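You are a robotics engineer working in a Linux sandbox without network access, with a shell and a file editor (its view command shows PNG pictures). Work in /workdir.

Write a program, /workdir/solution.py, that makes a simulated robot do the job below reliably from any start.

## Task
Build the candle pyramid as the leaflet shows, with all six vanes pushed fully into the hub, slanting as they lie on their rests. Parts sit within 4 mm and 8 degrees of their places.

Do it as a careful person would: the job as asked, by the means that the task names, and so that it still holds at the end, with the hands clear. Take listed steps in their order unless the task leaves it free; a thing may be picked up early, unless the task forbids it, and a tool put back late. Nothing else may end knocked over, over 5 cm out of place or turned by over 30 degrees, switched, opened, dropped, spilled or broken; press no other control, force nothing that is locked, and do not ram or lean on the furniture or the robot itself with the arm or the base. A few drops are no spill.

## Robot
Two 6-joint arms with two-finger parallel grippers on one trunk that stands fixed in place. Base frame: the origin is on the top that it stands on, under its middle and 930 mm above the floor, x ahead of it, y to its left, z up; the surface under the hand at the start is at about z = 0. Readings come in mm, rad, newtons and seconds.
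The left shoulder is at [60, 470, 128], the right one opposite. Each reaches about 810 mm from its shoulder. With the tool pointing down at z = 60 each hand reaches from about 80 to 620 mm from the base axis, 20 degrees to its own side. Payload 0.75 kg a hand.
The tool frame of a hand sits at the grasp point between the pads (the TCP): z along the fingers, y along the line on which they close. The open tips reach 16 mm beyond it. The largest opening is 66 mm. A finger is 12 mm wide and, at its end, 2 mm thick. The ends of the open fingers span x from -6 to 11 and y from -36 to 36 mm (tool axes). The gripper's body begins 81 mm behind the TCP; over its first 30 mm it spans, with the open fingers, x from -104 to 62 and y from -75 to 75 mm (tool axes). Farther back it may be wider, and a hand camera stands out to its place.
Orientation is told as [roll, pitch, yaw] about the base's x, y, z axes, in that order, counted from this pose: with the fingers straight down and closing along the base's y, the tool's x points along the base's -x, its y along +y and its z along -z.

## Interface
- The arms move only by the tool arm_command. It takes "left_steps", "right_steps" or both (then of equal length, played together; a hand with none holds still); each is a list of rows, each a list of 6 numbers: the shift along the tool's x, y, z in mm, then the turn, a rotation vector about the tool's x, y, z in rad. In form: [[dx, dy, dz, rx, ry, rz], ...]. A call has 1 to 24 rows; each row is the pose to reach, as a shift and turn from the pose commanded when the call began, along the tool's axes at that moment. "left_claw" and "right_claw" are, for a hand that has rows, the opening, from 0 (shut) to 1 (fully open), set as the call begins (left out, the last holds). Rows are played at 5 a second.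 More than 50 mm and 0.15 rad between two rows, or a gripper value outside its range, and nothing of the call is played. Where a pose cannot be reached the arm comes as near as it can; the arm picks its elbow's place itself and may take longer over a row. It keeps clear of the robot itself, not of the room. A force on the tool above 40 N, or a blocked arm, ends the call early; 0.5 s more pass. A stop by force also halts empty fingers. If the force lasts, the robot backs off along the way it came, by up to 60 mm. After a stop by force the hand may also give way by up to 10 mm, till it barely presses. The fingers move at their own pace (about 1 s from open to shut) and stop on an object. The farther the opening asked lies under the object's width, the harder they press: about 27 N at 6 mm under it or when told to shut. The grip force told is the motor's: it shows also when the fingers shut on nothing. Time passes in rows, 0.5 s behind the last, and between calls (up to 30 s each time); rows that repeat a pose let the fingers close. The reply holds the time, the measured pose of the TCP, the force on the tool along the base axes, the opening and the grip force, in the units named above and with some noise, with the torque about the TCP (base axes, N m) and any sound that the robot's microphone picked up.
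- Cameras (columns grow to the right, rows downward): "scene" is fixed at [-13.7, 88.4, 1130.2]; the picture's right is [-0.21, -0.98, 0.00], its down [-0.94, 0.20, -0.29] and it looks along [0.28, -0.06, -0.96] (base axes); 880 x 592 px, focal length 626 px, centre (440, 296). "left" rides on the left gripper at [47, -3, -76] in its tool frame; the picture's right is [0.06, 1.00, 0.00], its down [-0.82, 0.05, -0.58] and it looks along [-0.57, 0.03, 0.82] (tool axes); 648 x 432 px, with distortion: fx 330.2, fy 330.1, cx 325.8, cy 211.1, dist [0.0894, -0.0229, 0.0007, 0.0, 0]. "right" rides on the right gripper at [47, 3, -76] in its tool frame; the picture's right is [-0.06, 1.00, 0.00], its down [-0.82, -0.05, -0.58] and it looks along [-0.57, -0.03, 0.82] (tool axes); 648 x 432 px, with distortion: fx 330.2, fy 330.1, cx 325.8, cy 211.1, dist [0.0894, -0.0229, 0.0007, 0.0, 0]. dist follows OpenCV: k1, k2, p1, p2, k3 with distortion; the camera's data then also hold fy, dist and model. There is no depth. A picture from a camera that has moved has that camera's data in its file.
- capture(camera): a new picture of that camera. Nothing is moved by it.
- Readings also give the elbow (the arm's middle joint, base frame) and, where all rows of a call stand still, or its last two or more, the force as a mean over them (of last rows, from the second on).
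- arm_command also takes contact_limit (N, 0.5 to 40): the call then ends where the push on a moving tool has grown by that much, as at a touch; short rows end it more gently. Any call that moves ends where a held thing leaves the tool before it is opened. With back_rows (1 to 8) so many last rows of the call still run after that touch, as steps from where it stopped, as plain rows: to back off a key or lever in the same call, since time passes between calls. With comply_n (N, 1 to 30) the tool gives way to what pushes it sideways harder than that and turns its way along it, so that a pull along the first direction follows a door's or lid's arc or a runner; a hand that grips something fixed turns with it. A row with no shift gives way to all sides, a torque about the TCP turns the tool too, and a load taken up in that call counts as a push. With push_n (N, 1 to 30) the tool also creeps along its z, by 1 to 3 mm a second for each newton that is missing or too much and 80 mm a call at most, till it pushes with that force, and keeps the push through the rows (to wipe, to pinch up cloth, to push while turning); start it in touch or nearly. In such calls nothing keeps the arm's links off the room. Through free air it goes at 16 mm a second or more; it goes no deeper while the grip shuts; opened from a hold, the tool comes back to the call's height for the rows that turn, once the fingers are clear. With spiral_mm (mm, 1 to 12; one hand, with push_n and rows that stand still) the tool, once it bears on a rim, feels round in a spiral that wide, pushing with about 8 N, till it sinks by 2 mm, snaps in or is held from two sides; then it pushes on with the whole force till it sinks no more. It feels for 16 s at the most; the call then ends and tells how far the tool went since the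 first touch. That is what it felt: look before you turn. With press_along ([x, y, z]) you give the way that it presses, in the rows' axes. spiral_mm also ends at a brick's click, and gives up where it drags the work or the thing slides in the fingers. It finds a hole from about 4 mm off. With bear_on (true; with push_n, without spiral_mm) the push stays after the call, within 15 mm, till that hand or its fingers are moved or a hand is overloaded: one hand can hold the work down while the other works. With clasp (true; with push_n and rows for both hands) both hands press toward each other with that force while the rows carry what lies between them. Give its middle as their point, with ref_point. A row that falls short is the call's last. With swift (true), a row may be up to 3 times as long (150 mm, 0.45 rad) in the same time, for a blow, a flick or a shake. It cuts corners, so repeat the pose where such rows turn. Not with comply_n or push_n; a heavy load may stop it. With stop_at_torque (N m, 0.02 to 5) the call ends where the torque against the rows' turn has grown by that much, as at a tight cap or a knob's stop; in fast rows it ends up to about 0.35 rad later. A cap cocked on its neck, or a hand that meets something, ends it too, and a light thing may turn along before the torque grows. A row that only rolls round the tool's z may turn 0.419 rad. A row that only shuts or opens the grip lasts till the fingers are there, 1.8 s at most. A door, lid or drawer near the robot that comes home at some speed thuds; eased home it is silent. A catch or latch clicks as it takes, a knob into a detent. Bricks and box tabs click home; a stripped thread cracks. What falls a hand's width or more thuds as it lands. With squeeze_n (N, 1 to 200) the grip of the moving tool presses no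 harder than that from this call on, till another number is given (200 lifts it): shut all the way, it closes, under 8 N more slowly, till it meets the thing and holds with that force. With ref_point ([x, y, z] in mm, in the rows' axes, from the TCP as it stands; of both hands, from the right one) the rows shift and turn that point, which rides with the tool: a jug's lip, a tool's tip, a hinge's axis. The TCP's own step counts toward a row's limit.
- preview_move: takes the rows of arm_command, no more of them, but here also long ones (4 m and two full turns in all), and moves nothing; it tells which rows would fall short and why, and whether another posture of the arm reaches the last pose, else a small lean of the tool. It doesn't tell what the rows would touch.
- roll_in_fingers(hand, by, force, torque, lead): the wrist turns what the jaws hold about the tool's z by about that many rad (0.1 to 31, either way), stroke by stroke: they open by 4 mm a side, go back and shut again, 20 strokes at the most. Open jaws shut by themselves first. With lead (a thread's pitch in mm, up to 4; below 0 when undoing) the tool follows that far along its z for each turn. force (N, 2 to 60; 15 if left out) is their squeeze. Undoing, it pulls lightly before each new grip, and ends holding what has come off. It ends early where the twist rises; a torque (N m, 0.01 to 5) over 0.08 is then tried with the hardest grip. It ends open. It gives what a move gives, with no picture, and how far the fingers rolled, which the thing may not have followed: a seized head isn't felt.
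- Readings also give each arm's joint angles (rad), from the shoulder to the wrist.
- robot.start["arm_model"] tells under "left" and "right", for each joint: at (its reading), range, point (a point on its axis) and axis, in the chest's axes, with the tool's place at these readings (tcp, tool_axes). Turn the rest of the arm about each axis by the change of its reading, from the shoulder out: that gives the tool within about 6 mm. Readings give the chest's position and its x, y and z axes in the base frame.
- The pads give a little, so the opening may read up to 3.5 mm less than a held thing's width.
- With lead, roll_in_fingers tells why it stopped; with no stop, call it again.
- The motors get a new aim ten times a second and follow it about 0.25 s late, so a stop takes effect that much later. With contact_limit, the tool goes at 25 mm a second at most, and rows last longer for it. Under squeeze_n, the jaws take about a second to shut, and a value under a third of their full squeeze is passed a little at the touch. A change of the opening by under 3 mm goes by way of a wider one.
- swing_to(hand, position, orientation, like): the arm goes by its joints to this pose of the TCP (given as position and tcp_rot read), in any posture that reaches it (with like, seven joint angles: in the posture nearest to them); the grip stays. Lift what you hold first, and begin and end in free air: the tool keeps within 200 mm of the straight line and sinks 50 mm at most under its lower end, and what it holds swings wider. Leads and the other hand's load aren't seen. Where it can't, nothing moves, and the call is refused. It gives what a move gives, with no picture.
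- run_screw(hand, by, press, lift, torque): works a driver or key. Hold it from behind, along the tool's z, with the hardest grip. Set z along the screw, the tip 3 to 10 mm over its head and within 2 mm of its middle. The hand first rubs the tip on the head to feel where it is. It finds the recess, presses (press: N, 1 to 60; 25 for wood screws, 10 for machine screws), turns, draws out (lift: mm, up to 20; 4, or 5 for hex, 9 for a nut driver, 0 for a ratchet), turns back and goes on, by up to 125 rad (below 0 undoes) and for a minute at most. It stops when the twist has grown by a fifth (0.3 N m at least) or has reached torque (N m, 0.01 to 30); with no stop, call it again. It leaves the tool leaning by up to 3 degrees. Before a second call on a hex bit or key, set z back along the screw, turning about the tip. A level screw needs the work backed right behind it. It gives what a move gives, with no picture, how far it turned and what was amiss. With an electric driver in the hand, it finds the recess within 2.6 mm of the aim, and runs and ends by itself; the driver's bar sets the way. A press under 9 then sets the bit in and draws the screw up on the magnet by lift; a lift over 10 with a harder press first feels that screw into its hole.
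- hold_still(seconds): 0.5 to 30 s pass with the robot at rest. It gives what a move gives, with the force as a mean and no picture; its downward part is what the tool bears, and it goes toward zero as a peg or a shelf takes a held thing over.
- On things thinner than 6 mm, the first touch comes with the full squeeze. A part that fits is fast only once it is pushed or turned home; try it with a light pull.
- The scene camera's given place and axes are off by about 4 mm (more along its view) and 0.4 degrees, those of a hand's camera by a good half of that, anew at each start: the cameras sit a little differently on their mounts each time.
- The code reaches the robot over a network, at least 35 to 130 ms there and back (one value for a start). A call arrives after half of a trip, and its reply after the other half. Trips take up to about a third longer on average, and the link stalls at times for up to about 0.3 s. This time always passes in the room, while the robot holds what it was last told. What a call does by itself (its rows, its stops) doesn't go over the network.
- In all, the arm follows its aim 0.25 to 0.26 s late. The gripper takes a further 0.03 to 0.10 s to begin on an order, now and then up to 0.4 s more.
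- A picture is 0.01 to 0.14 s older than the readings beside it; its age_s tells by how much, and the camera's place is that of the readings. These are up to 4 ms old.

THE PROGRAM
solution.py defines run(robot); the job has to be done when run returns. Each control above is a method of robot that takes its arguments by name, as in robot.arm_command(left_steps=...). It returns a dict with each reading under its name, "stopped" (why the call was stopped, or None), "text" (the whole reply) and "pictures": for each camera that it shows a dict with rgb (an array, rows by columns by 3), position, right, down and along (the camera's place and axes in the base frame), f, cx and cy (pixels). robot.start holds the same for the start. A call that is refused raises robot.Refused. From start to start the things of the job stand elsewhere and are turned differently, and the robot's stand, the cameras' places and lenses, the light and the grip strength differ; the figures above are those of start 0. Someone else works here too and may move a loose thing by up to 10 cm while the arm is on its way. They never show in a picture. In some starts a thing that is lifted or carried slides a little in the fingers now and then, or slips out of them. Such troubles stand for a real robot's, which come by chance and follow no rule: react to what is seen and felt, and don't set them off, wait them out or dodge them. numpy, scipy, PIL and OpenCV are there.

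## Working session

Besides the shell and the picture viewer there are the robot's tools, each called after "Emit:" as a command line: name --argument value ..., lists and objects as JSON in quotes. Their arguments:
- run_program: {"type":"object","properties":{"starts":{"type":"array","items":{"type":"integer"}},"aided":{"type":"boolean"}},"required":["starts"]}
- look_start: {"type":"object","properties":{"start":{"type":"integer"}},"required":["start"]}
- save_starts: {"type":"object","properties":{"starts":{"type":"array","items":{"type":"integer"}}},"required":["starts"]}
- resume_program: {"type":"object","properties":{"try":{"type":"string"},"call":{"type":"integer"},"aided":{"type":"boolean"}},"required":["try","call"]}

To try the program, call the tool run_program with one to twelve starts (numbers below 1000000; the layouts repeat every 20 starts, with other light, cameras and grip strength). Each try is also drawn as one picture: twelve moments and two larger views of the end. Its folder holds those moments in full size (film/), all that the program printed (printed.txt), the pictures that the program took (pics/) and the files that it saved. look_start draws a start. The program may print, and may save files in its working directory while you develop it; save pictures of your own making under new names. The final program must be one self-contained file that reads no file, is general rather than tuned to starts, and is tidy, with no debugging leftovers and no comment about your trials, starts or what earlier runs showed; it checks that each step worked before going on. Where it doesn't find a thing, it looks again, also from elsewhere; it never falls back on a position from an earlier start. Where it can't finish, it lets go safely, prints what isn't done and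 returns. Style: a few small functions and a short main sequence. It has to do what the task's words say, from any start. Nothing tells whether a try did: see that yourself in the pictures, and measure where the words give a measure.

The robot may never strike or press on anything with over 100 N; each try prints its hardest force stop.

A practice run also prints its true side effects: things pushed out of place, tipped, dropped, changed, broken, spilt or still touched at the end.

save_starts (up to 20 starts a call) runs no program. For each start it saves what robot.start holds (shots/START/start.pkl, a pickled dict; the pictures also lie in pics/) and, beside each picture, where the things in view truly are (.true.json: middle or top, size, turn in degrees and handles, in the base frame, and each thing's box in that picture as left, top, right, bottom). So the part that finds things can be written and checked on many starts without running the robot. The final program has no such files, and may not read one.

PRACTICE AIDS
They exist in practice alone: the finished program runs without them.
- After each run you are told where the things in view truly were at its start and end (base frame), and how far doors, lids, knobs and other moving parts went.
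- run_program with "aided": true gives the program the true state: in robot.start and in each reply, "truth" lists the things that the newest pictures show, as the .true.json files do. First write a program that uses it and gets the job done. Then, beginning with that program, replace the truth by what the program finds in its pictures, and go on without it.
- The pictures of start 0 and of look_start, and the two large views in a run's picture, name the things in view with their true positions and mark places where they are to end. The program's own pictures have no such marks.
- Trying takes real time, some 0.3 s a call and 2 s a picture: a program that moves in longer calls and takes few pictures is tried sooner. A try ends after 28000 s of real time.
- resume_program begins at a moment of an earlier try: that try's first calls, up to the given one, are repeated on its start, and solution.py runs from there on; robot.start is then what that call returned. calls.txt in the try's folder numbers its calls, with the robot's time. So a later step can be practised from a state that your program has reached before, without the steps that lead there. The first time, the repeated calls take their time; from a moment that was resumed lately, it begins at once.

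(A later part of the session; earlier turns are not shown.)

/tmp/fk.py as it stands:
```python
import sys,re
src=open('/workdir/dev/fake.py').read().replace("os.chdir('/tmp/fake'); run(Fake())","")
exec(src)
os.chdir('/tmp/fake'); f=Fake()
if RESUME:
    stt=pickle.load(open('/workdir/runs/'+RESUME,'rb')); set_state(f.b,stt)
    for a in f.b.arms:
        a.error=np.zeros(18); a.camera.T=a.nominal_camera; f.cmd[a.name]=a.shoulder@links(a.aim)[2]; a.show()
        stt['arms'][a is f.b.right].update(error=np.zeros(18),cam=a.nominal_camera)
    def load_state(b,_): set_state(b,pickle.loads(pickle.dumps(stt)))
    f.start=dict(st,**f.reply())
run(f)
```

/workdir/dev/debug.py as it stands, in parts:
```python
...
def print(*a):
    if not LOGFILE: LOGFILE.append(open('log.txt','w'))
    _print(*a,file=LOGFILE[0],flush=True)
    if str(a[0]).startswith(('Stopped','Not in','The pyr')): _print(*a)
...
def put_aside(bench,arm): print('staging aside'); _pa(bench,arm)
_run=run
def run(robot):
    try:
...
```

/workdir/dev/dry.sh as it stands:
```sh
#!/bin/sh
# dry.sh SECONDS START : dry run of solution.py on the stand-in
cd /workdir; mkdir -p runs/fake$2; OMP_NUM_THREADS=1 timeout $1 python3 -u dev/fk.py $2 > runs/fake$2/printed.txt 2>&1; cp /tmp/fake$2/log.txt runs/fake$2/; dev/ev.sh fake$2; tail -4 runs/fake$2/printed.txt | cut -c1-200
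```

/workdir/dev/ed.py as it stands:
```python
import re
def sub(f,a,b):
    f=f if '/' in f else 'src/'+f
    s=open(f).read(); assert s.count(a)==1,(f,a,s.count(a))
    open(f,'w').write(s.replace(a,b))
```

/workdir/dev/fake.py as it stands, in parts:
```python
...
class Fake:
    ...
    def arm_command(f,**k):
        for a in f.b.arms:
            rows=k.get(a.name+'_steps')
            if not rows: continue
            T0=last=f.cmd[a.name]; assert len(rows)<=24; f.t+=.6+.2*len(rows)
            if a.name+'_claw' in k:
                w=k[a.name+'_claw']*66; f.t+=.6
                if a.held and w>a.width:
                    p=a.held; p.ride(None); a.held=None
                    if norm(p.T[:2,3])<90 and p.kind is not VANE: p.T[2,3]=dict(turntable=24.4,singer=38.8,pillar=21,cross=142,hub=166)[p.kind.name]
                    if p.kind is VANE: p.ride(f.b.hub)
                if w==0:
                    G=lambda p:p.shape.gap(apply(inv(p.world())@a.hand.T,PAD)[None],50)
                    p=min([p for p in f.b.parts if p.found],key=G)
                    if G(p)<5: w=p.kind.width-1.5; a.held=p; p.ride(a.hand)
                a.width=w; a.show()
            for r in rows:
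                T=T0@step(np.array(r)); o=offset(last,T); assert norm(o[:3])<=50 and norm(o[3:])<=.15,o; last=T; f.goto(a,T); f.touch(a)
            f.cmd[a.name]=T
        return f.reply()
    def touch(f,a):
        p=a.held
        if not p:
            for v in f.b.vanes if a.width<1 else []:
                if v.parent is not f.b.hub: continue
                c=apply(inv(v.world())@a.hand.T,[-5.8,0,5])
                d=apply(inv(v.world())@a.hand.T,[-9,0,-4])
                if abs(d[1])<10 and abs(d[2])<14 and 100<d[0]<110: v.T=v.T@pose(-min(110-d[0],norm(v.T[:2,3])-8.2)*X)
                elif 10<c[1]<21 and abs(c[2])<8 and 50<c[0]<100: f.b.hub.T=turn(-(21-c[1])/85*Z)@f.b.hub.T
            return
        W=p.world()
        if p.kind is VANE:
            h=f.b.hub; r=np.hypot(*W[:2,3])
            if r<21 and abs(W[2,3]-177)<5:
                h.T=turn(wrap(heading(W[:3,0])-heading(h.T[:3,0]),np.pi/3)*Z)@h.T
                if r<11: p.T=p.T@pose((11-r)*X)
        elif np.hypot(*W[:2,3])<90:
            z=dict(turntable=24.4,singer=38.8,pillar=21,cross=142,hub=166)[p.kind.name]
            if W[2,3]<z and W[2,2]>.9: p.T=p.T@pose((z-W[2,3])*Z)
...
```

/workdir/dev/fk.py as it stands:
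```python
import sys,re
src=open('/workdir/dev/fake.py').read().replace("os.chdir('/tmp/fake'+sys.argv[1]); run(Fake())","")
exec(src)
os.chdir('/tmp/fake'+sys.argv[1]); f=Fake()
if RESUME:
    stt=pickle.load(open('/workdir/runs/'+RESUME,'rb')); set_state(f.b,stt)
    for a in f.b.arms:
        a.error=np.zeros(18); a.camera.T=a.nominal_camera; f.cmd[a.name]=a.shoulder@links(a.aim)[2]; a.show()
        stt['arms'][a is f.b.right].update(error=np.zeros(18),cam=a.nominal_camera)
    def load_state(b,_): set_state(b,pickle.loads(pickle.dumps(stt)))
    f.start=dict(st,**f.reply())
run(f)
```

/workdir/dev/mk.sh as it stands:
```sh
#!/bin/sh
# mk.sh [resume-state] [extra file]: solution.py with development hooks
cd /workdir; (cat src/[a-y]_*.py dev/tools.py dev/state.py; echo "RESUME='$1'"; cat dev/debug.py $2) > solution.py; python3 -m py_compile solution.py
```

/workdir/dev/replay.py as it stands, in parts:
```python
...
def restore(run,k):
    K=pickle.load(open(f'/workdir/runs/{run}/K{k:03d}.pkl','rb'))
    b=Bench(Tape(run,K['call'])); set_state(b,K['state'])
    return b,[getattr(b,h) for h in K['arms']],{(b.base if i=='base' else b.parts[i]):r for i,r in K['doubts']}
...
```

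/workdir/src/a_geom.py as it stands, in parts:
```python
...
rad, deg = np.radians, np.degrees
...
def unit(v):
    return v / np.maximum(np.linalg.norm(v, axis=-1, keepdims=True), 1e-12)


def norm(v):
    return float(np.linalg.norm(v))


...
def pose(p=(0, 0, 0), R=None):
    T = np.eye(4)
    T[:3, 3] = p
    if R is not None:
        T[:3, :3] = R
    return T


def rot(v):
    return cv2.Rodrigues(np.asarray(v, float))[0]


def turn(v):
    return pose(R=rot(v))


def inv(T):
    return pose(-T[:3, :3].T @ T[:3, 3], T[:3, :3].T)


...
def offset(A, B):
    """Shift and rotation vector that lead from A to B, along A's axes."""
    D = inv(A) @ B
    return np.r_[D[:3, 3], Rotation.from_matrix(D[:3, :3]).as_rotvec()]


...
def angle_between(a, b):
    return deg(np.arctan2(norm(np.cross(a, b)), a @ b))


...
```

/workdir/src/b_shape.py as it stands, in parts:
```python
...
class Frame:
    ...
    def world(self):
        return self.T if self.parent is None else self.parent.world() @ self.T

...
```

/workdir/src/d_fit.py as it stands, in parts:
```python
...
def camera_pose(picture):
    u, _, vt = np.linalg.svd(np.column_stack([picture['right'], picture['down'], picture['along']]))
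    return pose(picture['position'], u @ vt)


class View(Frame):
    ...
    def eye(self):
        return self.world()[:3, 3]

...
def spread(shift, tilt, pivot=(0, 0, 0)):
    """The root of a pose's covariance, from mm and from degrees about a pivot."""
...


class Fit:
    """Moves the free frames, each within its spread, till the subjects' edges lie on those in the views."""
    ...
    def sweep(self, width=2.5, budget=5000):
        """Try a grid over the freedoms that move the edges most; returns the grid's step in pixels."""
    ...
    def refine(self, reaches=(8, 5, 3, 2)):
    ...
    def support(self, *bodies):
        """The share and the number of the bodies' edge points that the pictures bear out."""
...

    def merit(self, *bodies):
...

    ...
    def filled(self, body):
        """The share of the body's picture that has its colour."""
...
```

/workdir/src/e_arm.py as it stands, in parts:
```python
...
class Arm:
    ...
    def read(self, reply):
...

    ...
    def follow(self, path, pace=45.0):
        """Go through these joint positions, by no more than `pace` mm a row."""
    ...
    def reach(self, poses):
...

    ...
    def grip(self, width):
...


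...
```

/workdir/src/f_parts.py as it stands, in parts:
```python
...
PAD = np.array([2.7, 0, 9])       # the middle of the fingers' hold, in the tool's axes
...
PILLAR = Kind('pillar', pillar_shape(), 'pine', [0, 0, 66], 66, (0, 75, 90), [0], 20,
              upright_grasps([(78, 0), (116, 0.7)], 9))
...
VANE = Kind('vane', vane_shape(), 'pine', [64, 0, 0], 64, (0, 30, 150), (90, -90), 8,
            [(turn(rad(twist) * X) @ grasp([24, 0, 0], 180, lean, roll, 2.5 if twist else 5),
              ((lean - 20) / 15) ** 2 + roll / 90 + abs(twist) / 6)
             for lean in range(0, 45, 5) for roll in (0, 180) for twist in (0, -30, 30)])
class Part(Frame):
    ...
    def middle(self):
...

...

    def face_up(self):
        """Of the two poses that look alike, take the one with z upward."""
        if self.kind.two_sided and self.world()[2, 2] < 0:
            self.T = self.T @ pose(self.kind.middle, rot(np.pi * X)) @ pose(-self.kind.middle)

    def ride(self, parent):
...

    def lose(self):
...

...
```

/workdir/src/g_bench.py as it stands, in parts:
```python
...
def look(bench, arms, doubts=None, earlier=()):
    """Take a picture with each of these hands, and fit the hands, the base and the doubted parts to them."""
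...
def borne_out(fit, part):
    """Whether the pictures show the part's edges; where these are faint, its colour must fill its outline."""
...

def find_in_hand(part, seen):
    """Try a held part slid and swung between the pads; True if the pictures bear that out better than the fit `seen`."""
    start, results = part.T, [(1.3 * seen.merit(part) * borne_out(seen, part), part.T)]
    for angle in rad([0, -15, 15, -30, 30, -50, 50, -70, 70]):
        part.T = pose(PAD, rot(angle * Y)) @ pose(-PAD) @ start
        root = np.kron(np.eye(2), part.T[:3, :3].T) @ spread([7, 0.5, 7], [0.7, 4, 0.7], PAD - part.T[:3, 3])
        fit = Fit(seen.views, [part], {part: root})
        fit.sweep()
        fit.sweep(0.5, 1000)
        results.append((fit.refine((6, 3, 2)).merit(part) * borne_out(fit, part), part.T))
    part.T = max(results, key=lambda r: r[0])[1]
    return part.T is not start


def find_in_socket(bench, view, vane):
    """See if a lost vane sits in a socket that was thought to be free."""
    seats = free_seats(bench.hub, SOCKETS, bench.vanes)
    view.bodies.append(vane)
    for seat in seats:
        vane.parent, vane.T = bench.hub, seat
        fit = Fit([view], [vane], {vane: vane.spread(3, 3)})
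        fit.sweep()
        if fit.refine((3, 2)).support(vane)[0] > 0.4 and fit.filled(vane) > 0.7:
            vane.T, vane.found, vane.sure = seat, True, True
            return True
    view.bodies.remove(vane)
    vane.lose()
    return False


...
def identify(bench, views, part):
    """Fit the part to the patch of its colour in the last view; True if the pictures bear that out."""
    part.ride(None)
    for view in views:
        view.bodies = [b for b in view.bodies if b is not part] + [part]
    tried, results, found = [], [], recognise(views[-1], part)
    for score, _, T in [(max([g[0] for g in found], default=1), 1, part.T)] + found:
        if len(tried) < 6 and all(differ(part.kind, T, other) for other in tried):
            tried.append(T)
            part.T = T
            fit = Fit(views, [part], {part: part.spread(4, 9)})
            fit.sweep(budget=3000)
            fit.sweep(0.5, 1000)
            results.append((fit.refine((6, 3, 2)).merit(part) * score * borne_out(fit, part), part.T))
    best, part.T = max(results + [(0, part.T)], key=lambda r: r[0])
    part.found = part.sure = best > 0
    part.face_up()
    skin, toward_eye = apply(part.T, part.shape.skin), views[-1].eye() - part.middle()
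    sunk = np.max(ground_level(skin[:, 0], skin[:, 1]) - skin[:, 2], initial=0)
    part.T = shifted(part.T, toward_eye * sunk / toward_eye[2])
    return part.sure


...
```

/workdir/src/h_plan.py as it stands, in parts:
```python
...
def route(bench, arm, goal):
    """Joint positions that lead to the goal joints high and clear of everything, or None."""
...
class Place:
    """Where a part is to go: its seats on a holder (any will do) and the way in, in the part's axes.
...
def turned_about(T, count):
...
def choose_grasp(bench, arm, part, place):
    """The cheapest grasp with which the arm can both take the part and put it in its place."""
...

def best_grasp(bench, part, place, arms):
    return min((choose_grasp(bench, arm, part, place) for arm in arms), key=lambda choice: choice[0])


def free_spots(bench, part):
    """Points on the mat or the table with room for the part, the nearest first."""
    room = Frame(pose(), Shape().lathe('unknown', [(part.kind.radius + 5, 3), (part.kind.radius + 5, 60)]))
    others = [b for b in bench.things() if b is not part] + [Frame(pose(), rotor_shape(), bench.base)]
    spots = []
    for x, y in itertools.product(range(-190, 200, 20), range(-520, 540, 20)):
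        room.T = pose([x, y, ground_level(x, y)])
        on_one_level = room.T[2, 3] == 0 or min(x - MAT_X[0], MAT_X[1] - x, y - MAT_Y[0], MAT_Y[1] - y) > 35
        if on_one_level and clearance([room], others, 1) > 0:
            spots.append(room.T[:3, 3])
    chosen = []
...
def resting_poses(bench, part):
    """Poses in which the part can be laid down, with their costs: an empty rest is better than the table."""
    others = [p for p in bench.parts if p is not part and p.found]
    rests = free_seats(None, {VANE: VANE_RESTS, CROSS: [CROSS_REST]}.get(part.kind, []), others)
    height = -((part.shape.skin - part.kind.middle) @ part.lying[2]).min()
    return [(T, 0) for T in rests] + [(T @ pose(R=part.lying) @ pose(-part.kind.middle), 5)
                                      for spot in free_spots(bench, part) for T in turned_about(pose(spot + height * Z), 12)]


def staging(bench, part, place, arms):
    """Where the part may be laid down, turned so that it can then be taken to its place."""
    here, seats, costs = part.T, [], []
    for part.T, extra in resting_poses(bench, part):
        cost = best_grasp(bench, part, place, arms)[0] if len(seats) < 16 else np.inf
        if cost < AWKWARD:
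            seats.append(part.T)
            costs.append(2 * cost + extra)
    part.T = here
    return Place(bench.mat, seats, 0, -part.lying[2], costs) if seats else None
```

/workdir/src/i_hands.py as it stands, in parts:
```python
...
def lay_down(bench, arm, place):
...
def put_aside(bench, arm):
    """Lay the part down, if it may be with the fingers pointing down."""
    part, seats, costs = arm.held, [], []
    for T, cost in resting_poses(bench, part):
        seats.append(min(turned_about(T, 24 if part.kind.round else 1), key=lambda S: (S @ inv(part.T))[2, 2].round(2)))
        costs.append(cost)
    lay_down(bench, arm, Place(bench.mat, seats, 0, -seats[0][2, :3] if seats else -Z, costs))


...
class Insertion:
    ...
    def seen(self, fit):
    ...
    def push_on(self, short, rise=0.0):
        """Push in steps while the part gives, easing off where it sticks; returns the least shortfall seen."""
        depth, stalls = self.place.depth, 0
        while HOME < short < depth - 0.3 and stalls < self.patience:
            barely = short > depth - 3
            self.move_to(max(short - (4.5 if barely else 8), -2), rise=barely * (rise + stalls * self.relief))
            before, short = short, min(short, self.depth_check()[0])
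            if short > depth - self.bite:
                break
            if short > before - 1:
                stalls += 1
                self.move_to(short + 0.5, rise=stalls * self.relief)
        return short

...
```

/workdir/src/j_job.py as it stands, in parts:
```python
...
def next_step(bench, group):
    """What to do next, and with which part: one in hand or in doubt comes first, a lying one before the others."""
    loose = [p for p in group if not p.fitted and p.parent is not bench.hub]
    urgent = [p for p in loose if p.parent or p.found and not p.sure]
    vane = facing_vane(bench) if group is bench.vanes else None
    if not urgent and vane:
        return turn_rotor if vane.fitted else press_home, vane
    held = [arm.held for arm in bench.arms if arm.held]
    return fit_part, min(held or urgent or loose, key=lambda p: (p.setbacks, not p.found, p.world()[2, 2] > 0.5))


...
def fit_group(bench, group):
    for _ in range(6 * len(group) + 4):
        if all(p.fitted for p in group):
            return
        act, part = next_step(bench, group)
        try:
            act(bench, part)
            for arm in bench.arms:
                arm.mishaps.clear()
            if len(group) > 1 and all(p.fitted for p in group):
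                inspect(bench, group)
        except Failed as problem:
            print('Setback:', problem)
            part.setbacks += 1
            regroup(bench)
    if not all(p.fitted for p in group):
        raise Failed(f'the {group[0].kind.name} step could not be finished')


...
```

```bash
cd /workdir; export OMP_NUM_THREADS=1; cat > /tmp/e.py <<'E'
exec(open('dev/ed.py').read())
sub('i_hands.py','rise=barely * (rise + stalls * self.relief))','rise=barely * rise + stalls * self.relief)')
sub('i_hands.py','''    """Lay the part down, if it may be with the fingers pointing down."""
    part, seats, costs = arm.held, [], []
    for T, cost in resting_poses(bench, part):
        seats.append(min(turned_about(T, 24 if part.kind.round else 1), key=lambda S: (S @ inv(part.T))[2, 2].round(2)))
        costs.append(cost)
    lay_down(bench, arm, Place(bench.mat, seats, 0, -seats[0][2, :3] if seats else -Z, costs))
''','''    """Lay the part down; a round one is rolled so that the fingers point down."""
    part = arm.held
    if part.kind.round:
        part.lying = min((part.lying @ rot(rad(a) * Z) for a in range(0, 360, 15)), key=lambda R: R[2] @ part.T[2, :3])
    seats, costs = resting_poses(bench, part)
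    lay_down(bench, arm, Place(bench.mat, seats, 0, -part.lying[2], costs))
''')
sub('h_plan.py','''    return [(T, 0) for T in rests] + [(T @ pose(R=part.lying) @ pose(-part.kind.middle), 5)
                                      for spot in free_spots(bench, part) for T in turned_about(pose(spot + height * Z), 12)]
''','''    flat = [T @ pose(R=part.lying) @ pose(-part.kind.middle)
            for spot in free_spots(bench, part) for T in turned_about(pose(spot + height * Z), 12)]
    return rests + flat, [0] * len(rests) + [5] * len(flat)
''')
sub('h_plan.py','in resting_poses(bench, part):','in zip(*resting_poses(bench, part)):')
E
python3 /tmp/e.py; cat > dev/t15.py <<'E'
exec(open('/workdir/dev/replay.py').read())
import re
rng=np.random.default_rng(int(sys.argv[1])); mode=sys.argv[2]
cases=[]
for f in sorted(glob.glob('/workdir/runs/019_*/log.txt')):
    run=f.split('/')[-2]; prev=''
    for l in open(f):
        m=re.match(r' look(\d+) .* l .* r .*?\| (\w+) ([\d.]+)/',l)
        if m and 'run_in 12' in prev: cases.append((run,int(m[1]),m[2],float(m[3])))
        prev=l
if mode=='low': cases=[c for c in cases if c[3]<.56]
else:
    rng.shuffle(cases); cases=[c for k in ('turntable','singer','pillar','cross','hub','vane') for c in [c for c in cases if c[2]==k and c[3]>.56][:4]]
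for run,k,name,sup in cases:
    b,arms,doubts=restore(run,k); part=[a.held for a in b.arms if a.held][0]
    if mode=='low':
        T0=part.T; fit=look(b,arms,doubts); T1=part.T
        if not borne_out(fit,part): part.T=T0
        t=time.process_time(); r=find_in_hand(part,fit); t=time.process_time()-t
        f2=Fit(fit.views,[part],{part:part.spread(.5,.5)}).refine((2,))
        print(run[-2:],k,name,sup,r,offset(T0,part.T)[:3].round(1),deg(offset(T0,part.T)[3:]).round(0),'%.2f/%d'%f2.support(part),'%.2f'%f2.filled(part),'cpu%.1f'%t)
    else:
        look(b,arms,doubts); true=part.T
        b,arms,doubts=restore(run,k); part=[a.held for a in b.arms if a.held][0]
        ang=rng.choice([0,0,1,1])*rng.uniform(-40,40); d=rng.uniform(-14,14,3)*[1,0,1]
        part.T=T0=pose(d)@pose(PAD,rot(rad(ang)*Y))@pose(-PAD)@part.T
        fit=look(b,arms,doubts); s=fit.support(part)[0]; bo=borne_out(fit,part)
        if not bo: part.T=T0
        t=time.process_time(); r=s<.55 and find_in_hand(part,fit); t=time.process_time()-t
        e=norm(true[:3,3]-part.T[:3,3])
        print(run[-2:],k,name,'ang%.0f'%ang,d[[0,2]].round(0),'sup%.2f'%s,bo,r,'err %.1f %.0f'%(e,angle_between(true[:3,2],part.T[:3,2])),'cpu%.0f'%t,'BAD' if e>2.5 else '')
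E
python3 dev/t15.py 0 low > /tmp/o1 2>&1 & python3 dev/t15.py 1 rnd > /tmp/o2 2>&1; wait; cat /tmp/o1 /tmp/o2
```

```text
80 48 pillar 0.49 False [-0.8 -0.4 -0.3] [-0.  0. -0.] 0.49/182 0.55 cpu2.3
82 122 vane 0.26 True [ 4.4 -0.   9.2] [ 1. 28. -0.] 0.73/200 0.89 cpu1.8
82 128 vane 0.4 True [17.1 -9.6 20.2] [-1. 66. 35.] 0.48/105 0.71 cpu1.6
87 13 turntable 0.08 False [ 0.5 -0.1 -0.1] [-0. -0. -0.] 0.07/50 0.12 cpu2.3
95 57 pillar 0.44 True [0.8 0.5 3. ] [-1. -0. -0.] 0.45/164 0.57 cpu2.1
95 59 pillar 0.42 True [  0.7  -0.3 -11.7] [-1. -0.  0.] 0.63/243 0.72 cpu2.1
95 61 pillar 0.4 False [ 0.4 -0.   0.5] [-0. -0.  0.] 0.36/122 0.54 cpu2.1
95 63 pillar 0.35 False [0.3 0.1 0.3] [-0. -0. -0.] 0.36/138 0.60 cpu2.2
95 65 pillar 0.38 False [ 0.4  0.2 -0.2] [-0. -0. -0.] 0.34/131 0.46 cpu2.4
95 67 pillar 0.44 False [ 0.7 -0.5  0.5] [-1. -0.  0.] 0.40/154 0.64 cpu2.1
95 157 vane 0.35 True [ 15.8  -8.4 -12.2] [ -6. -64.  37.] 0.69/53 0.10 cpu1.7
97 13 turntable ang22 [8. 3.] sup0.21 False True err 0.2 0 cpu2 
82 13 turntable ang0 [ 0. -0.] sup0.89 True False err 0.0 0 cpu0 
81 13 turntable ang-23 [-10.   8.] sup0.22 False True err 0.2 0 cpu2 
95 13 turntable ang22 [ 1. 13.] sup0.20 False True err 0.7 0 cpu3 
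83 39 singer ang-0 [ -6. -11.] sup0.28 False True err 0.0 0 cpu2 
86 33 singer ang-25 [-3. 10.] sup0.35 False True err 0.1 0 cpu2 
81 29 singer ang-9 [13.  5.] sup0.26 False True err 0.1 0 cpu2 
81 40 singer ang-15 [-3. -8.] sup0.82 True False err 0.0 0 cpu0 
83 80 pillar ang39 [7. 4.] sup0.19 False True err 13.0 1 cpu2 BAD
81 47 pillar ang-9 [ 0. -0.] sup0.72 True False err 0.0 0 cpu0 
87 49 pillar ang0 [-6. -2.] sup0.33 False True err 0.1 0 cpu2 
81 59 pillar ang32 [-14.  14.] sup0.20 False False err 22.8 32 cpu2 BAD
88 84 cross ang-0 [10.  9.] sup0.23 False True err 0.5 0 cpu4 
81 72 cross ang-11 [ 7. -1.] sup0.47 True True err 0.1 0 cpu3 
80 78 cross ang-10 [-1. -8.] sup0.20 False True err 0.0 0 cpu3 
93 72 cross ang-0 [ 8. 10.] sup0.34 True True err 0.9 2 cpu3 
88 97 hub ang19 [3. 8.] sup0.37 True True err 0.3 1 cpu2 
93 82 hub ang-34 [13.  8.] sup0.33 True True err 1.7 5 cpu2 
83 99 hub ang0 [ 3. -9.] sup0.96 True False err 0.1 0 cpu0 
94 98 hub ang0 [-10. -10.] sup0.20 False True err 0.4 0 cpu2 
87 126 vane ang1 [-10.  -6.] sup0.88 True False err 0.0 0 cpu0 
97 118 vane ang-0 [-9.  1.] sup0.78 True False err 0.1 0 cpu0 
94 105 vane ang-0 [13.  8.] sup0.41 False True err 0.3 1 cpu2 
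83 158 vane ang0 [ 12. -11.] sup0.40 True True err 0.5 5 cpu2 
```

```bash
cd /workdir; grep -E -B3 -A3 'look157' runs/019_start95/log.txt | cut -c1-210; grep -E -B1 -A3 'look128' runs/019_start82/log.txt | cut -c1-210;  grep -E -A2 'look13 ' runs/019_start87/log.txt | cut -c1-210; python3 -c "
import cv2,numpy as np
a=[cv2.imread('/workdir/runs/'+f) for f in ('019_start95/L157.jpg','019_start82/L128.jpg','019_start87/L013.jpg')]
cv2.imwrite('/tmp/v.jpg',cv2.resize(np.vstack(a),None,fx=.8,fy=.8))"
```

```text
 look156 c661 t944 r 1.3mm 0.03d marks 0.79/382 base 0.79 | vane 0.97/152 d1.4,0.6 [-100.8 -261.9   28.9] tilt0.5 yaw-90.3 cpu0.2
  gripped 9.5
   run_in 12 miss [-1.5 -1.7 -3. ] nudge [0.7 0.8 1.5]
 look157 c671 t960 l 1.4mm 0.29d r 0.8mm 0.08d marks 0.87/683 base 0.91 | vane 0.35/86 d2.3,4.5 [-19.6 -27.1 197.7] tilt4.1 yaw-125.4 | hub 0.89/121 d0.3,0.5 [  0.2   0.1 166.2] tilt3.2 yaw-127.8 cpu0.7
   run_in 4 miss [ 0.6 -0.4  1.1] nudge [0.4 1.  1. ]
 look158 c674 t964 l 0.8mm 0.07d r 0.5mm 0.10d marks 0.82/697 base 0.83 | vane 0.34/87 d1.6,2.5 [-13.3 -20.9 189. ] tilt1.9 yaw-129.6 | hub 0.91/122 d0.2,0.3 [  0.3   0.  166.2] tilt3.2 yaw-128.1 cpu0.7
   run_in -3.5 miss [-0.4  0.3  0.5] nudge [0.4 1.  1. ]
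   run_in 12 miss [-2.2  0.6 -1.1] nudge [ 1.1 -0.3  0.6]
 look128 c539 t752 l 0.5mm 0.56d r 0.8mm 0.09d marks 0.82/376 base 0.92 | vane 0.40/70 d2.0,5.1 [-19.7 -27.4 194. ] tilt4.8 yaw-122.7 | hub 0.80/175 d0.4,2.7 [  0.   -0.6 166.2] tilt3.2 yaw-4.2 cpu0.5
 look129 c541 t752 l 0.1mm 0.03d r 0.3mm 0.04d marks 0.81/377 base 0.92 | vane 0.88/160 d2.4,31.1 [-19.3 -27.2 193.8] tilt32.5 yaw-126.0 | hub 0.78/177 d0.3,1.0 [ -0.   -0.6 166.3] tilt3.2 yaw-3.8 cpu0.5
   run_in 4 miss [ 0.3 -0.9 -0.1] nudge [0.9 0.1 0.6]
 look130 c544 t758 l 0.4mm 0.04d r 1.4mm 0.11d marks 0.78/467 base 0.93 | vane 0.79/170 d0.1,0.2 [-16.  -21.4 186.3] tilt5.9 yaw-123.5 | hub 0.80/176 d0.3,0.5 [  0.1  -0.4 166.4] tilt3.4 yaw-4.2 cpu0.5
 look13 c49 t80 l 0.8mm 0.06d r 1.8mm 0.07d marks 0.77/736 base 0.79 | turntable 0.08/51 d20.1,11.6 [17.1  8.8 58.7] tilt11.5 yaw-134.3 cpu0.6
 look14 c51 t80 l 0.4mm 0.07d r 0.2mm 0.03d marks 0.87/885 base 0.93 | turntable 0.74/341 d53.0,20.6 [-31.1  27.8  43.2] tilt18.8 yaw-133.7 cpu0.7
   run_in 4 miss [-3.4  3.7 -9.7] nudge [-0.5  1.  -2. ]
```

View /tmp/v.jpg

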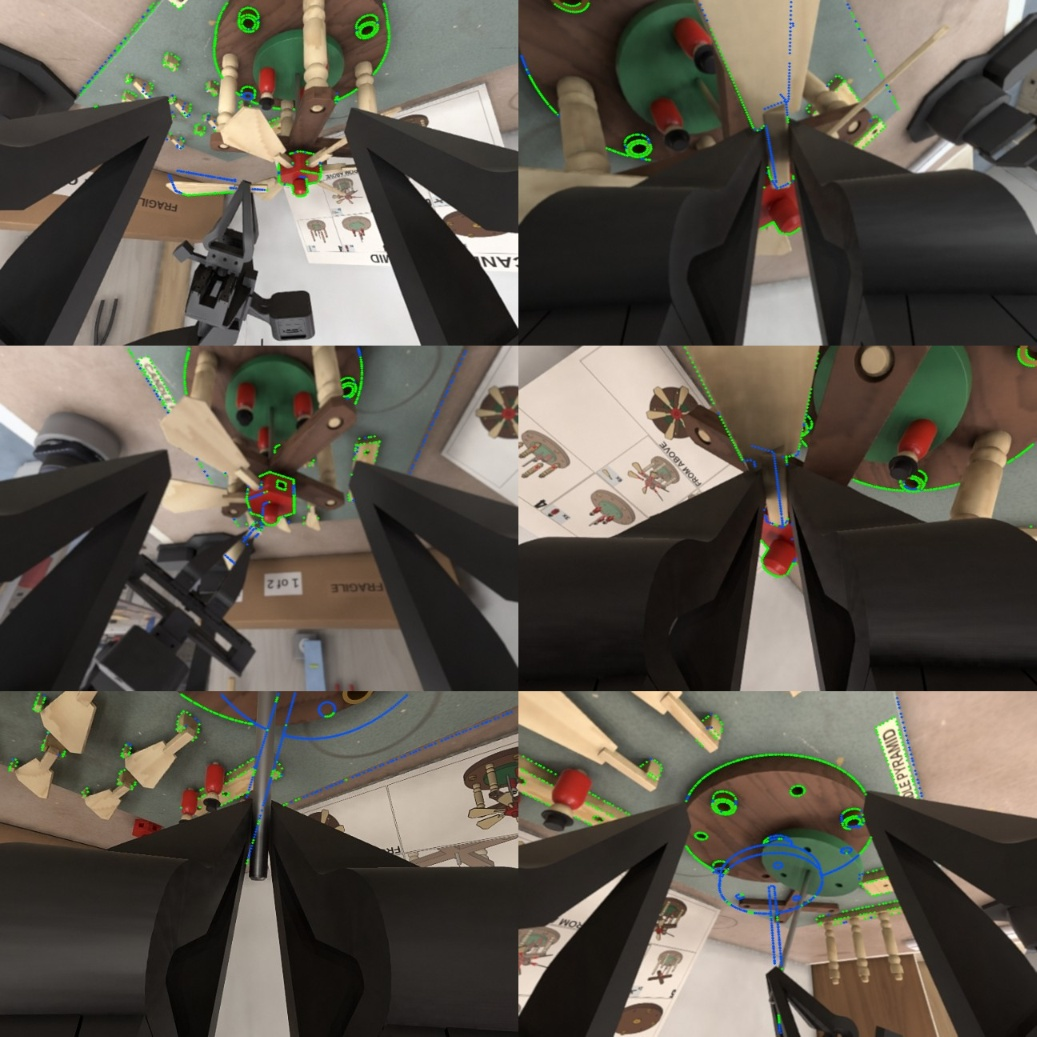

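```bash
cd /workdir; export OMP_NUM_THREADS=1; cat > /tmp/e.py <<'E'
exec(open('dev/ed.py').read())
s=open('src/g_bench.py').read(); a=s.index('def find_in_hand'); b=s.index('def find_in_socket')
s=s[:a]+'''def find_in_hand(part, seen):
    """Try a held part slid, swung or rolled between the pads; True if the pictures bear that out better than `seen`."""
    def fitted(shift, tilt):
        return Fit(seen.views, [part], {part: np.kron(np.eye(2), part.T[:3, :3].T) @ spread(shift, tilt, PAD - part.T[:3, 3])})

    start, results = part.T, [(1.3 * seen.merit(part) * seen.filled(part) * borne_out(seen, part), part.T)]
    swung = [pose(PAD, rot(rad(a) * Y)) @ pose(-PAD) @ start for a in (0, -12, 12, -25, 25, -40, 40, -55, 55, -70, 70)]
    rolled = [start @ turn(rad(a) * X) for a in (-30, -15, 15, 30) if part.kind is VANE]
    for part.T in swung + rolled:
        fit = fitted([7, 0, 7], [0, 3.5, 0])
        fit.sweep()
        fit.sweep(0.5, 1000)
        fitted(2, 4).refine((6, 3))
        fitted([7, 0, 7], 0).sweep(3)
        fit = fitted(1.5, 3).refine((3, 2))
        filled = fit.filled(part)
        results.append((fit.merit(part) * filled * (filled > 0.45 and borne_out(fit, part)), part.T))
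    part.T = max(results, key=lambda r: r[0])[1]
    return part.T is not start


'''+s[b:]
open('src/g_bench.py','w').write(s)
E
python3 /tmp/e.py; python3 dev/t15.py 0 low > /tmp/o1 2>&1 & python3 dev/t15.py 1 rnd > /tmp/o2 2>&1; wait; cat /tmp/o1; grep -E 'pillar|BAD|Err' /tmp/o2; awk '{print $NF}' /tmp/o2 | tr '\n' ' '
```

```text
80 48 pillar 0.49 False [-0.8 -0.4 -0.3] [-0.  0. -0.] 0.49/182 0.55 cpu4.0
82 122 vane 0.26 True [4.4 0.  9.2] [ 1. 28. -0.] 0.73/200 0.89 cpu4.8
82 128 vane 0.4 True [ 0.1  1.4 -1.9] [31. -8. -3.] 0.86/152 0.75 cpu4.0
87 13 turntable 0.08 True [  1.1 -50.3 -16.1] [-21.  -1.  -6.] 0.78/359 0.52 cpu4.9
95 57 pillar 0.44 True [  0.7   0.  -11.6] [-1. -0. -0.] 0.64/243 0.69 cpu4.2
95 59 pillar 0.42 True [  0.7  -0.3 -11.7] [-1. -0. -0.] 0.63/243 0.72 cpu4.3
95 61 pillar 0.4 False [ 0.4 -0.   0.5] [-0. -0.  0.] 0.36/122 0.54 cpu4.0
95 63 pillar 0.35 True [  0.3  -1.6 -11.8] [-2. -0. -0.] 0.54/209 0.73 cpu4.2
95 65 pillar 0.38 False [ 0.4  0.2 -0.2] [-0. -0. -0.] 0.34/131 0.46 cpu4.4
95 67 pillar 0.44 True [  0.3  -1.8 -11.9] [-2.  0. -0.] 0.64/265 0.75 cpu4.1
95 157 vane 0.35 True [-0.4  1.9  2.4] [-25.  -2.  -1.] 0.75/165 0.89 cpu4.6
83 80 pillar ang39 [7. 4.] sup0.19 False True err 0.1 0 cpu4 
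81 47 pillar ang-9 [ 0. -0.] sup0.72 True False err 0.0 0 cpu0 
87 49 pillar ang0 [-6. -2.] sup0.33 False True err 0.1 0 cpu4 
81 59 pillar ang32 [-14.  14.] sup0.20 False False err 22.8 32 cpu4 BAD
cpu5 cpu0 cpu4 cpu6 cpu4 cpu3 cpu3 cpu0 cpu4 cpu0 cpu4 BAD cpu9 cpu8 cpu8 cpu8 cpu4 cpu4 cpu0 cpu4 cpu0 cpu0 cpu4 cpu5 
```

```bash
cd /workdir; export OMP_NUM_THREADS=1; sed -i 's/(filled > 0.45 and borne_out/(filled > 0.35 and borne_out/' src/g_bench.py; cat > /tmp/t.py <<'E'
exec(open('/workdir/dev/replay.py').read())
for k in (61,65):
    b,arms,doubts=restore('019_start95',k); part=b.left.held; T0=part.T
    fit=look(b,arms,doubts); out=[]
    for dz in range(-18,6,3):
        part.T=T0@pose(dz*Z); f=Fit(fit.views,[part],{part:part.spread(1.5,3)}).refine((6,3,2)); out.append('%d>%.0f %.2f/%d/%.2f'%(dz,offset(T0,part.T)[2],*f.support(part),f.filled(part)))
    print(out)
E
python3 /tmp/t.py
```

```text
['-18>-17 0.43/142/0.69', '-15>-13 0.56/198/0.66', '-12>-12 0.61/220/0.66', '-9>-11 0.51/189/0.66', '-6>-5 0.37/137/0.59', '-3>-2 0.33/111/0.56', '0>2 0.41/141/0.51', '3>3 0.43/148/0.51']
['-18>-17 0.38/146/0.58', '-15>-12 0.64/248/0.55', '-12>-12 0.64/249/0.55', '-9>-9 0.42/172/0.53', '-6>-5 0.37/155/0.50', '-3>-3 0.36/150/0.48', '0>-0 0.38/146/0.46', '3>3 0.42/165/0.43']
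```

```bash
cd /workdir; export OMP_NUM_THREADS=1; cat > /tmp/e.py <<'E'
s=open('src/g_bench.py').read(); a=s.index('def find_in_hand'); b=s.index('def find_in_socket')
s=s[:a]+'''def find_in_hand(part, seen):
    """Try a held part swung, rolled or slid between the pads; True if the pictures bear that out better than `seen`."""
    def score(fit):
        return fit.merit(part) * fit.filled(part)

    def settle(T, sweep):
        part.T, pivot = T, PAD - T[:3, 3]
        if sweep:
            fit = Fit(seen.views, [part], {part: np.kron(np.eye(2), T[:3, :3].T) @ spread([7, 0, 7], [0, 3.5, 0], pivot)})
            fit.sweep()
            fit.sweep(0.5, 1000)
        fit = Fit(seen.views, [part], {part: part.spread(2, 4, pivot @ T[:3, :3])}).refine((6, 3, 2))
        return score(fit), borne_out(fit, part) and fit.filled(part) > 0.35, part.T

    start, to_beat = part.T, 1.3 * score(seen) * borne_out(seen, part)
    swung = [pose(PAD, rot(rad(a) * Y)) @ pose(-PAD) @ start for a in (0, -12, 12, -25, 25, -40, 40, -55, 55, -70, 70)]
    rolled = [start @ turn(rad(a) * X) for a in (-30, -15, 15, 30) if part.kind is VANE]
    best = max((settle(T, True) for T in swung + rolled), key=lambda r: r[0])[2]
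    slid = [best @ pose(d * unit(part.kind.middle)) for d in range(-20, 21, 4)]
    merit, sound, best = max((settle(T, False) for T in slid), key=lambda r: r[0])
    part.T = best if sound and merit > to_beat else start
    return part.T is best


'''+s[b:]
open('src/g_bench.py','w').write(s)
E
python3 /tmp/e.py; python3 dev/t15.py 0 low > /tmp/o1 2>&1 & python3 dev/t15.py 1 rnd > /tmp/o2 2>&1; wait; cat /tmp/o1; grep -E 'BAD|Err' /tmp/o2; python3 dev/t15.py 2 rnd > /tmp/o1 2>&1 & python3 dev/t15.py 3 rnd > /tmp/o2 2>&1; wait; cat /tmp/o1 /tmp/o2 | grep -E 'BAD|Err'
```

```text
80 48 pillar 0.49 False [-0.8 -0.4 -0.3] [-0.  0. -0.] 0.49/182 0.55 cpu5.1
82 122 vane 0.26 True [4.4 0.  9.2] [ 1. 28. -0.] 0.73/200 0.89 cpu6.1
82 128 vane 0.4 True [ 0.1  1.3 -1.8] [31. -8. -3.] 0.87/155 0.75 cpu5.8
87 13 turntable 0.08 True [  1.1 -50.3 -16.1] [-21.  -1.  -1.] 0.77/355 0.52 cpu7.7
95 57 pillar 0.44 True [  0.7   0.  -11.6] [-1. -0. -0.] 0.63/242 0.69 cpu5.1
95 59 pillar 0.42 True [  0.7  -0.3 -11.7] [-1. -0.  0.] 0.63/244 0.72 cpu5.0
95 61 pillar 0.4 True [  0.5  -1.3 -11.7] [-2. -0. -0.] 0.61/220 0.66 cpu4.7
95 63 pillar 0.35 True [  0.3  -1.6 -11.8] [-2. -0. -0.] 0.53/209 0.73 cpu4.7
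95 65 pillar 0.38 True [  0.2  -1.9 -11.9] [-2.  0.  0.] 0.64/249 0.55 cpu5.4
95 67 pillar 0.44 True [  0.3  -1.8 -11.9] [-2.  0. -0.] 0.64/266 0.75 cpu5.0
95 157 vane 0.35 True [0.  2.  2.7] [-26.  -2.  -1.] 0.75/173 0.89 cpu6.2
81 59 pillar ang32 [-14.  14.] sup0.20 False True err 14.8 0 cpu5 BAD
```

```bash
cd /workdir; export OMP_NUM_THREADS=1; cat > dev/x_drop.py <<'E'
DROP={}; RNG=[None]
_go=go
def go(bench,arm,T,make_way=True):
    p=arm.held
    if p is None or DROP.get(p.kind.name) is None: return _go(bench,arm,T,make_way)
    DROP[p.kind.name]-=1
    if DROP[p.kind.name]>=0: return _go(bench,arm,T,make_way)
    del DROP[p.kind.name]
    path=route(bench,arm,arm.reach(T))
    if path: arm.follow(path[:max(1,int(len(path)*RNG[0].uniform(.1,.95)))],48.)
    print('swing DROP',p.kind.name,p.middle().round(0))
    arm.grip(p.kind.width+10)
    F=getattr(bench.robot.r,'b',None)
    if F:
        f=F.parts[bench.parts.index(p)]; f.ride(None); R=f.kind.lies[-1] if f.kind is not VANE else rot(rad(-30)*X)
        f.T=pose([-200,RNG[0].uniform(-250,250),-((f.shape.skin-f.kind.middle)@R[2]).min()],R)@pose(-f.kind.middle)
    arm.grip(0)
_tr2=turn_rotor
def turn_rotor(bench,part):
    _tr2(bench,part)
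    if DROP.get('forget') is not None and sum(v.fitted for v in bench.vanes)>DROP['forget']:
        del DROP['forget']; v=[v for v in bench.vanes if v.fitted][0]; v.lose(); v.setbacks=-1; print('swing FORGET')
_run2=run
def run(robot):
    RNG[0]=r=np.random.default_rng(int(abs(robot.start['pictures']['scene']['position'][0])*1000))
    n=dict(turntable=1,singer=3,pillar=4,cross=1,hub=1,vane=6)
    for k in r.choice(list(n),3,replace=False,p=[.15,.17,.17,.13,.13,.25]): DROP[str(k)]=int(r.integers(n[k]))
    if r.random()<.4: DROP['forget']=int(r.integers(1,4))
    if hasattr(robot,'b'): DROP.update(turntable=0,pillar=1,vane=1,forget=2)
    print('swing PLAN',DROP)
    _run2(robot)
E
dev/mk.sh "" dev/x_drop.py; (dev/dry.sh 570 14 > /tmp/d1 2>&1 &) ; dev/dry.sh 570 3 > /tmp/d2 2>&1; sleep 3; cut -c1-230 /tmp/d1 /tmp/d2
```

```text
#### fake14
 <swing PLAN {'turntable': 0, 'pillar': 1, 'vane': 1>
tur0 c35 t43: laz5/lean25/dn g4.5 <swing DROP turntable [-182.  168.   71.]> <the turntable left the fingers>
tur0 c51 t75: <holes tur -11.5> laz155/lean52/up g4.5 > 6.6 -0.0 T-0.0
sin2 c83 t115: raz92/lean41/up g18.5 > 4.0 -0.1 T0.0
sin3 c117 t160: raz-90/lean40/up g18.5 > 4.0 0.1 T0.0
sin4 c149 t196: raz-60/lean35/dn g18.5 > 3.9 -0.1 T-0.1 T-0.0 T-0.1 T-0.0
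pil5 c186 t238: laz45/lean45/dn g18.5 > 6.0 -0.1 T0.0
pil6 c215 t276: laz30/lean25/dn g18.5 <swing DROP pillar [ 13. 198. 128.]> <the pillar left the fingers>
pil7 c228 t299: laz-90/lean35/dn g18.5 > 6.0 0.0 T0.1
pil8 c255 t329: laz60/lean45/dn g18.5 > 6.0 0.1 T0.1
pil6 c283 t364: raz124/lean45/up g18.5 > 6.0 -0.0 T0.1 T0.2 T-0.1 T0.1 T0.0
cro9 c320 t416: laz45/lean25/dn g24.5 > 34.4 26.9 20.3 12.2 4.0 -0.0 T0.1
hub1 c360 t457: raz-48/lean14/dn g13.9 > 10.4 2.5 0.0 T-0.1
van10 c392 t494: raz90/lean20/dn g6.5 > 10.2 2.5 2.0 1.3 F2.8
pre10 c427 t528: F2.9 g0.0 T-0.2
rot10 c440 t541: T0.0 g0.0 T-0.3 <swing left -0>
van11 c453 t559: raz90/lean20/dn g6.5 <swing DROP vane [ -40. -162.  143.]> <the vane left the fingers>
van12 c466 t580: raz90/lean20/dn g6.5 > 10.2 2.5 2.2 2.4 T-0.2 F2.8
pre12 c501 t614: T-0.4 F2.7 g0.0 T-0.5 T-0.3
rot12 c514 t628: T0.1 T-0.0 g0.0 T0.2 T-0.1 <swing left -0>
van13 c527 t647: raz90/lean20/dn g6.5 > 10.3 2.7 2.7 2.6 T-0.1 T-0.1 F3.3
pre13 c562 t682: T-0.1 T0.2 F3.4 g0.0 T-0.1 T0.0 T-0.0
rot13 c575 t696: T0.1 T-0.0 T-0.1 g0.0 T-0.2 T0.2 T-0.1 <swing left 0> <swing FORGET>
van10 c588 t714:
van14 c591 t721: raz90/lean20/dn g6.5 > 10.7 3.1 2.7 2.7 T-0.2 T0.2 T-0.1 F3.2
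pre14 c626 t759: T-1.1 T-0.0 T0.2 F3.1 g0.0 T-1.9 T-0.1 T-0.0 T0.0
rot14 c639 t773: T0.3 T0.1 T0.1 T0.0 g0.0 T-0.6 T0.1 T0.0 T-0.1 <swing left -0>
van15 c652 t791: raz90/lean10/dn g6.5 > 10.2 2.6 2.7 2.4 T0.4 T0.8 T0.1 T-0.0 F3.0
pre15 c687 t826: T0.0 T0.5 T0.1 T0.0 F3.1 g0.0 T-0.6 T-0.3 T-0.1 T-0.2 T-0.0
rot15 c700 t839: T0.7 T0.1 T0.2 T0.2 T-0.3 g0.0 T0.6 T0.1 T-0.1 T0.1 T-0.4 <swing left 0>
van11 c713 t858: raz-178/lean20/dn <staging 16 cpu5.2> raz-176/lean10/dn g6.5 raz82/lean20/dn g6.5 > 10.3 2.9 2.7 2.8 T-0.0 F2.9 T0.6 T0.5 T0.2 T-0.1
pre11 c770 t931: T-0.5 F3.3 T-0.2 T-0.1 T0.1 T-0.4 g0.0 T-0.1 T-0.0 T0.0 T-0.7 T0.1 T-0.4 T-0.4 T0.1 T0.9 T0.4 T0.1 T-0.3 <The pyramid is built.>
The pyramid is built.
#### fake3
 <swing PLAN {'turntable': 0, 'hub': 0, 'singer': 0,>
tur0 c35 t45: laz148/lean35/dn g4.5 <swing DROP turntable [-59.  41. 104.]> <the turntable left the fingers>
tur0 c50 t77: <holes tur -2.5> raz157/lean38/up <staging 11 cpu46.0> raz180/lean40/up g4.5 <holes tur 3.0> raz159/lean48/up g4.5 > 6.6 0.0 T0.0
sin2 c101 t153: raz-94/lean28/up g18.5 <swing DROP singer [  4. -73. 270.]> <the singer left the fingers>
sin3 c119 t180: raz75/lean35/dn g18.5 > 4.0 -0.0 T-0.0
sin4 c151 t212: laz160/lean30/up g18.5 > 4.0 0.0 T0.1
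sin2 c184 t255: <holes tur 1.8> raz109/lean27/dn g18.5 > 4.0 0.1 T-0.0 T-0.1 T-0.2 T-0.1
pil5 c223 t300: laz-150/lean35/dn g18.5 > 6.1 0.0 T-0.0
pil6 c250 t333: laz-105/lean35/dn g18.5 <swing DROP pillar [  9. 310. 165.]> <the pillar left the fingers>
pil7 c263 t356: laz90/lean15/dn g18.5 > 6.0 0.1 T0.0
pil8 c290 t386: laz60/lean35/dn g18.5 > 6.0 0.0 T0.1
pil6 c317 t417: laz-111/lean15/dn <staging None cpu67.4> g18.5 > 5.7 -2.0 F-2.9 <the pillar is not home in its seat>
pil6 c352 t476: idF idF <the pillar is not where it was seen>
pil6 c356 t481: <the pillar was not found>
pil6 c382 t523: <the pillar was not found>
pil6 c407 t555: <the pillar was not found>
pil6 c432 t586: <the pillar was not found>
pil6 c457 t617: <the pillar was not found>
pil6 c482 t649: <the pillar was not found>
pil6 c507 t680: <the pillar was not found>
pil6 c532 t712: <the pillar was not found>
pil6 c557 t743: <the pillar was not found>
pil6 c582 t774: <the pillar was not found>
pil6 c607 t806: <the pillar was not found>
pil6 c632 t837: <the pillar was not found>
pil6 c657 t869: <the pillar was not found>
pil6 c682 t900: <the pillar was not found>
pil6 c707 t931: <the pillar was not found>
pil6 c732 t963: <the pillar was not found>
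pil6 c757 t994: <the pillar was not found>
pil6 c782 t1026: <the pillar was not found>
pil6 c807 t1057: <the pillar was not found>
pil6 c832 t1088: <the pillar was not found>
pil6 c857 t1120: <the pillar was not found>
pil6 c882 t1151: <the pillar was not found> <Stopped: the pillar step could not be finished> <Not in place: 1 x hub, 1 x pillar, 1 x cross, 6 x >
Stopped: the pillar step could not be finished
Not in place: 1 x hub, 1 x pillar, 1 x cross, 6 x vane
```

```bash
cd /workdir; export OMP_NUM_THREADS=1; cat > /tmp/e.py <<'E'
exec(open('dev/ed.py').read())
sub('f_parts.py','''    def face_up(self):
        """Of the two poses that look alike, take the one with z upward."""
        if self.kind.two_sided and self.world()[2, 2] < 0:
            self.T = self.T @ pose(self.kind.middle, rot(np.pi * X)) @ pose(-self.kind.middle)
''','''    def flip(self):
        """Take the other of the two poses in which a two-sided part looks the same."""
        self.T = self.T @ pose(self.kind.middle, rot(np.pi * X)) @ pose(-self.kind.middle)
''')
sub('g_bench.py','''    part.face_up()
''','''    if part.kind.two_sided and part.T[2, 2] < 0:
        part.flip()
''')
sub('h_plan.py','''def best_grasp(bench, part, place, arms):
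    return min((choose_grasp(bench, arm, part, place) for arm in arms), key=lambda choice: choice[0])
''','''def best_grasp(bench, part, place, arms):
    """The cost, the arm and the grip; a lying pillar is flipped if its other end goes in more easily."""
    def choose():
        return min((choose_grasp(bench, arm, part, place) for arm in arms), key=lambda choice: choice[0])

    best = choose()
    if part.kind is PILLAR and abs(part.T[2, 2]) < 0.5:
        part.flip()
        other = choose()
        if other[0] < best[0]:
            return other
        part.flip()
    return best
''')
sub('j_job.py','''key=lambda p: (p.setbacks, not p.found, p.world()[2, 2] > 0.5))''','''key=lambda p: (p.setbacks // 2, p.found, p.world()[2, 2] > 0.5))''')
sub('j_job.py','''one in hand or in doubt comes first, a lying one before the others."""''','''one in hand or in doubt comes first, then a lost or a lying one."""''')
sub('j_job.py','''    except Failed as problem:
        print('Stopped:', problem)''','''    except Exception as problem:
        print('Stopped:', problem)''')
sub('dev/debug.py','_run=run\n','''_build=build
def build(bench):
    try: _build(bench)
    except Failed: raise
    except Exception:
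        import traceback; print('Stopped',traceback.format_exc()); raise
_fih=find_in_hand
def find_in_hand(part,seen):
    T=part.T; r=_fih(part,seen)
    if r: print('swing slid',offset(T,part.T)[:3].round(0),deg(offset(T,part.T)[3:]).round(0))
    return r
_run=run
''')
sub('dev/fake.py',"                    p=a.held; p.ride(None); a.held=None\n","                    p=a.held; p.ride(None); a.held=None\n                    if p.kind is PILLAR and p.T[2,2]<0: p.flip()\n")
sub('dev/fake.py',"        W=p.world()\n","        if p.kind is PILLAR and p.world()[2,2]<-.5: p.flip()\n        W=p.world()\n")
E
python3 /tmp/e.py; sed -n '/^def pick/,/return arm/p' src/i_hands.py
```

```text
def pick(bench, part, place, arms, views):
    """Grip the part with the hand that can best put it in its place, laying it down once if it lies awkwardly."""
    part.lying = {PILLAR: rot(np.pi / 2 * Y), VANE: np.eye(3), CROSS: np.eye(3)}.get(part.kind, part.world()[:3, :3])
    cost, arm, grip = best_grasp(bench, part, place, arms)
    stage = staging(bench, part, place, arms) if cost > AWKWARD and part.parent is None else None
    _, helper, first_grip = best_grasp(bench, part, stage, bench.arms) if stage else (None, None, None)
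    if first_grip is not None:
        take_hold(bench, helper, part, first_grip, views)
        lift(helper)
        lay_down(bench, helper, stage)
        views = examine(bench, part)
        cost, arm, grip = best_grasp(bench, part, place, arms)
    if grip is None:
        part.sure = False
        raise Failed(f'no grasp for the {part.kind.name}')
    take_hold(bench, arm, part, grip, views)
    return arm
```

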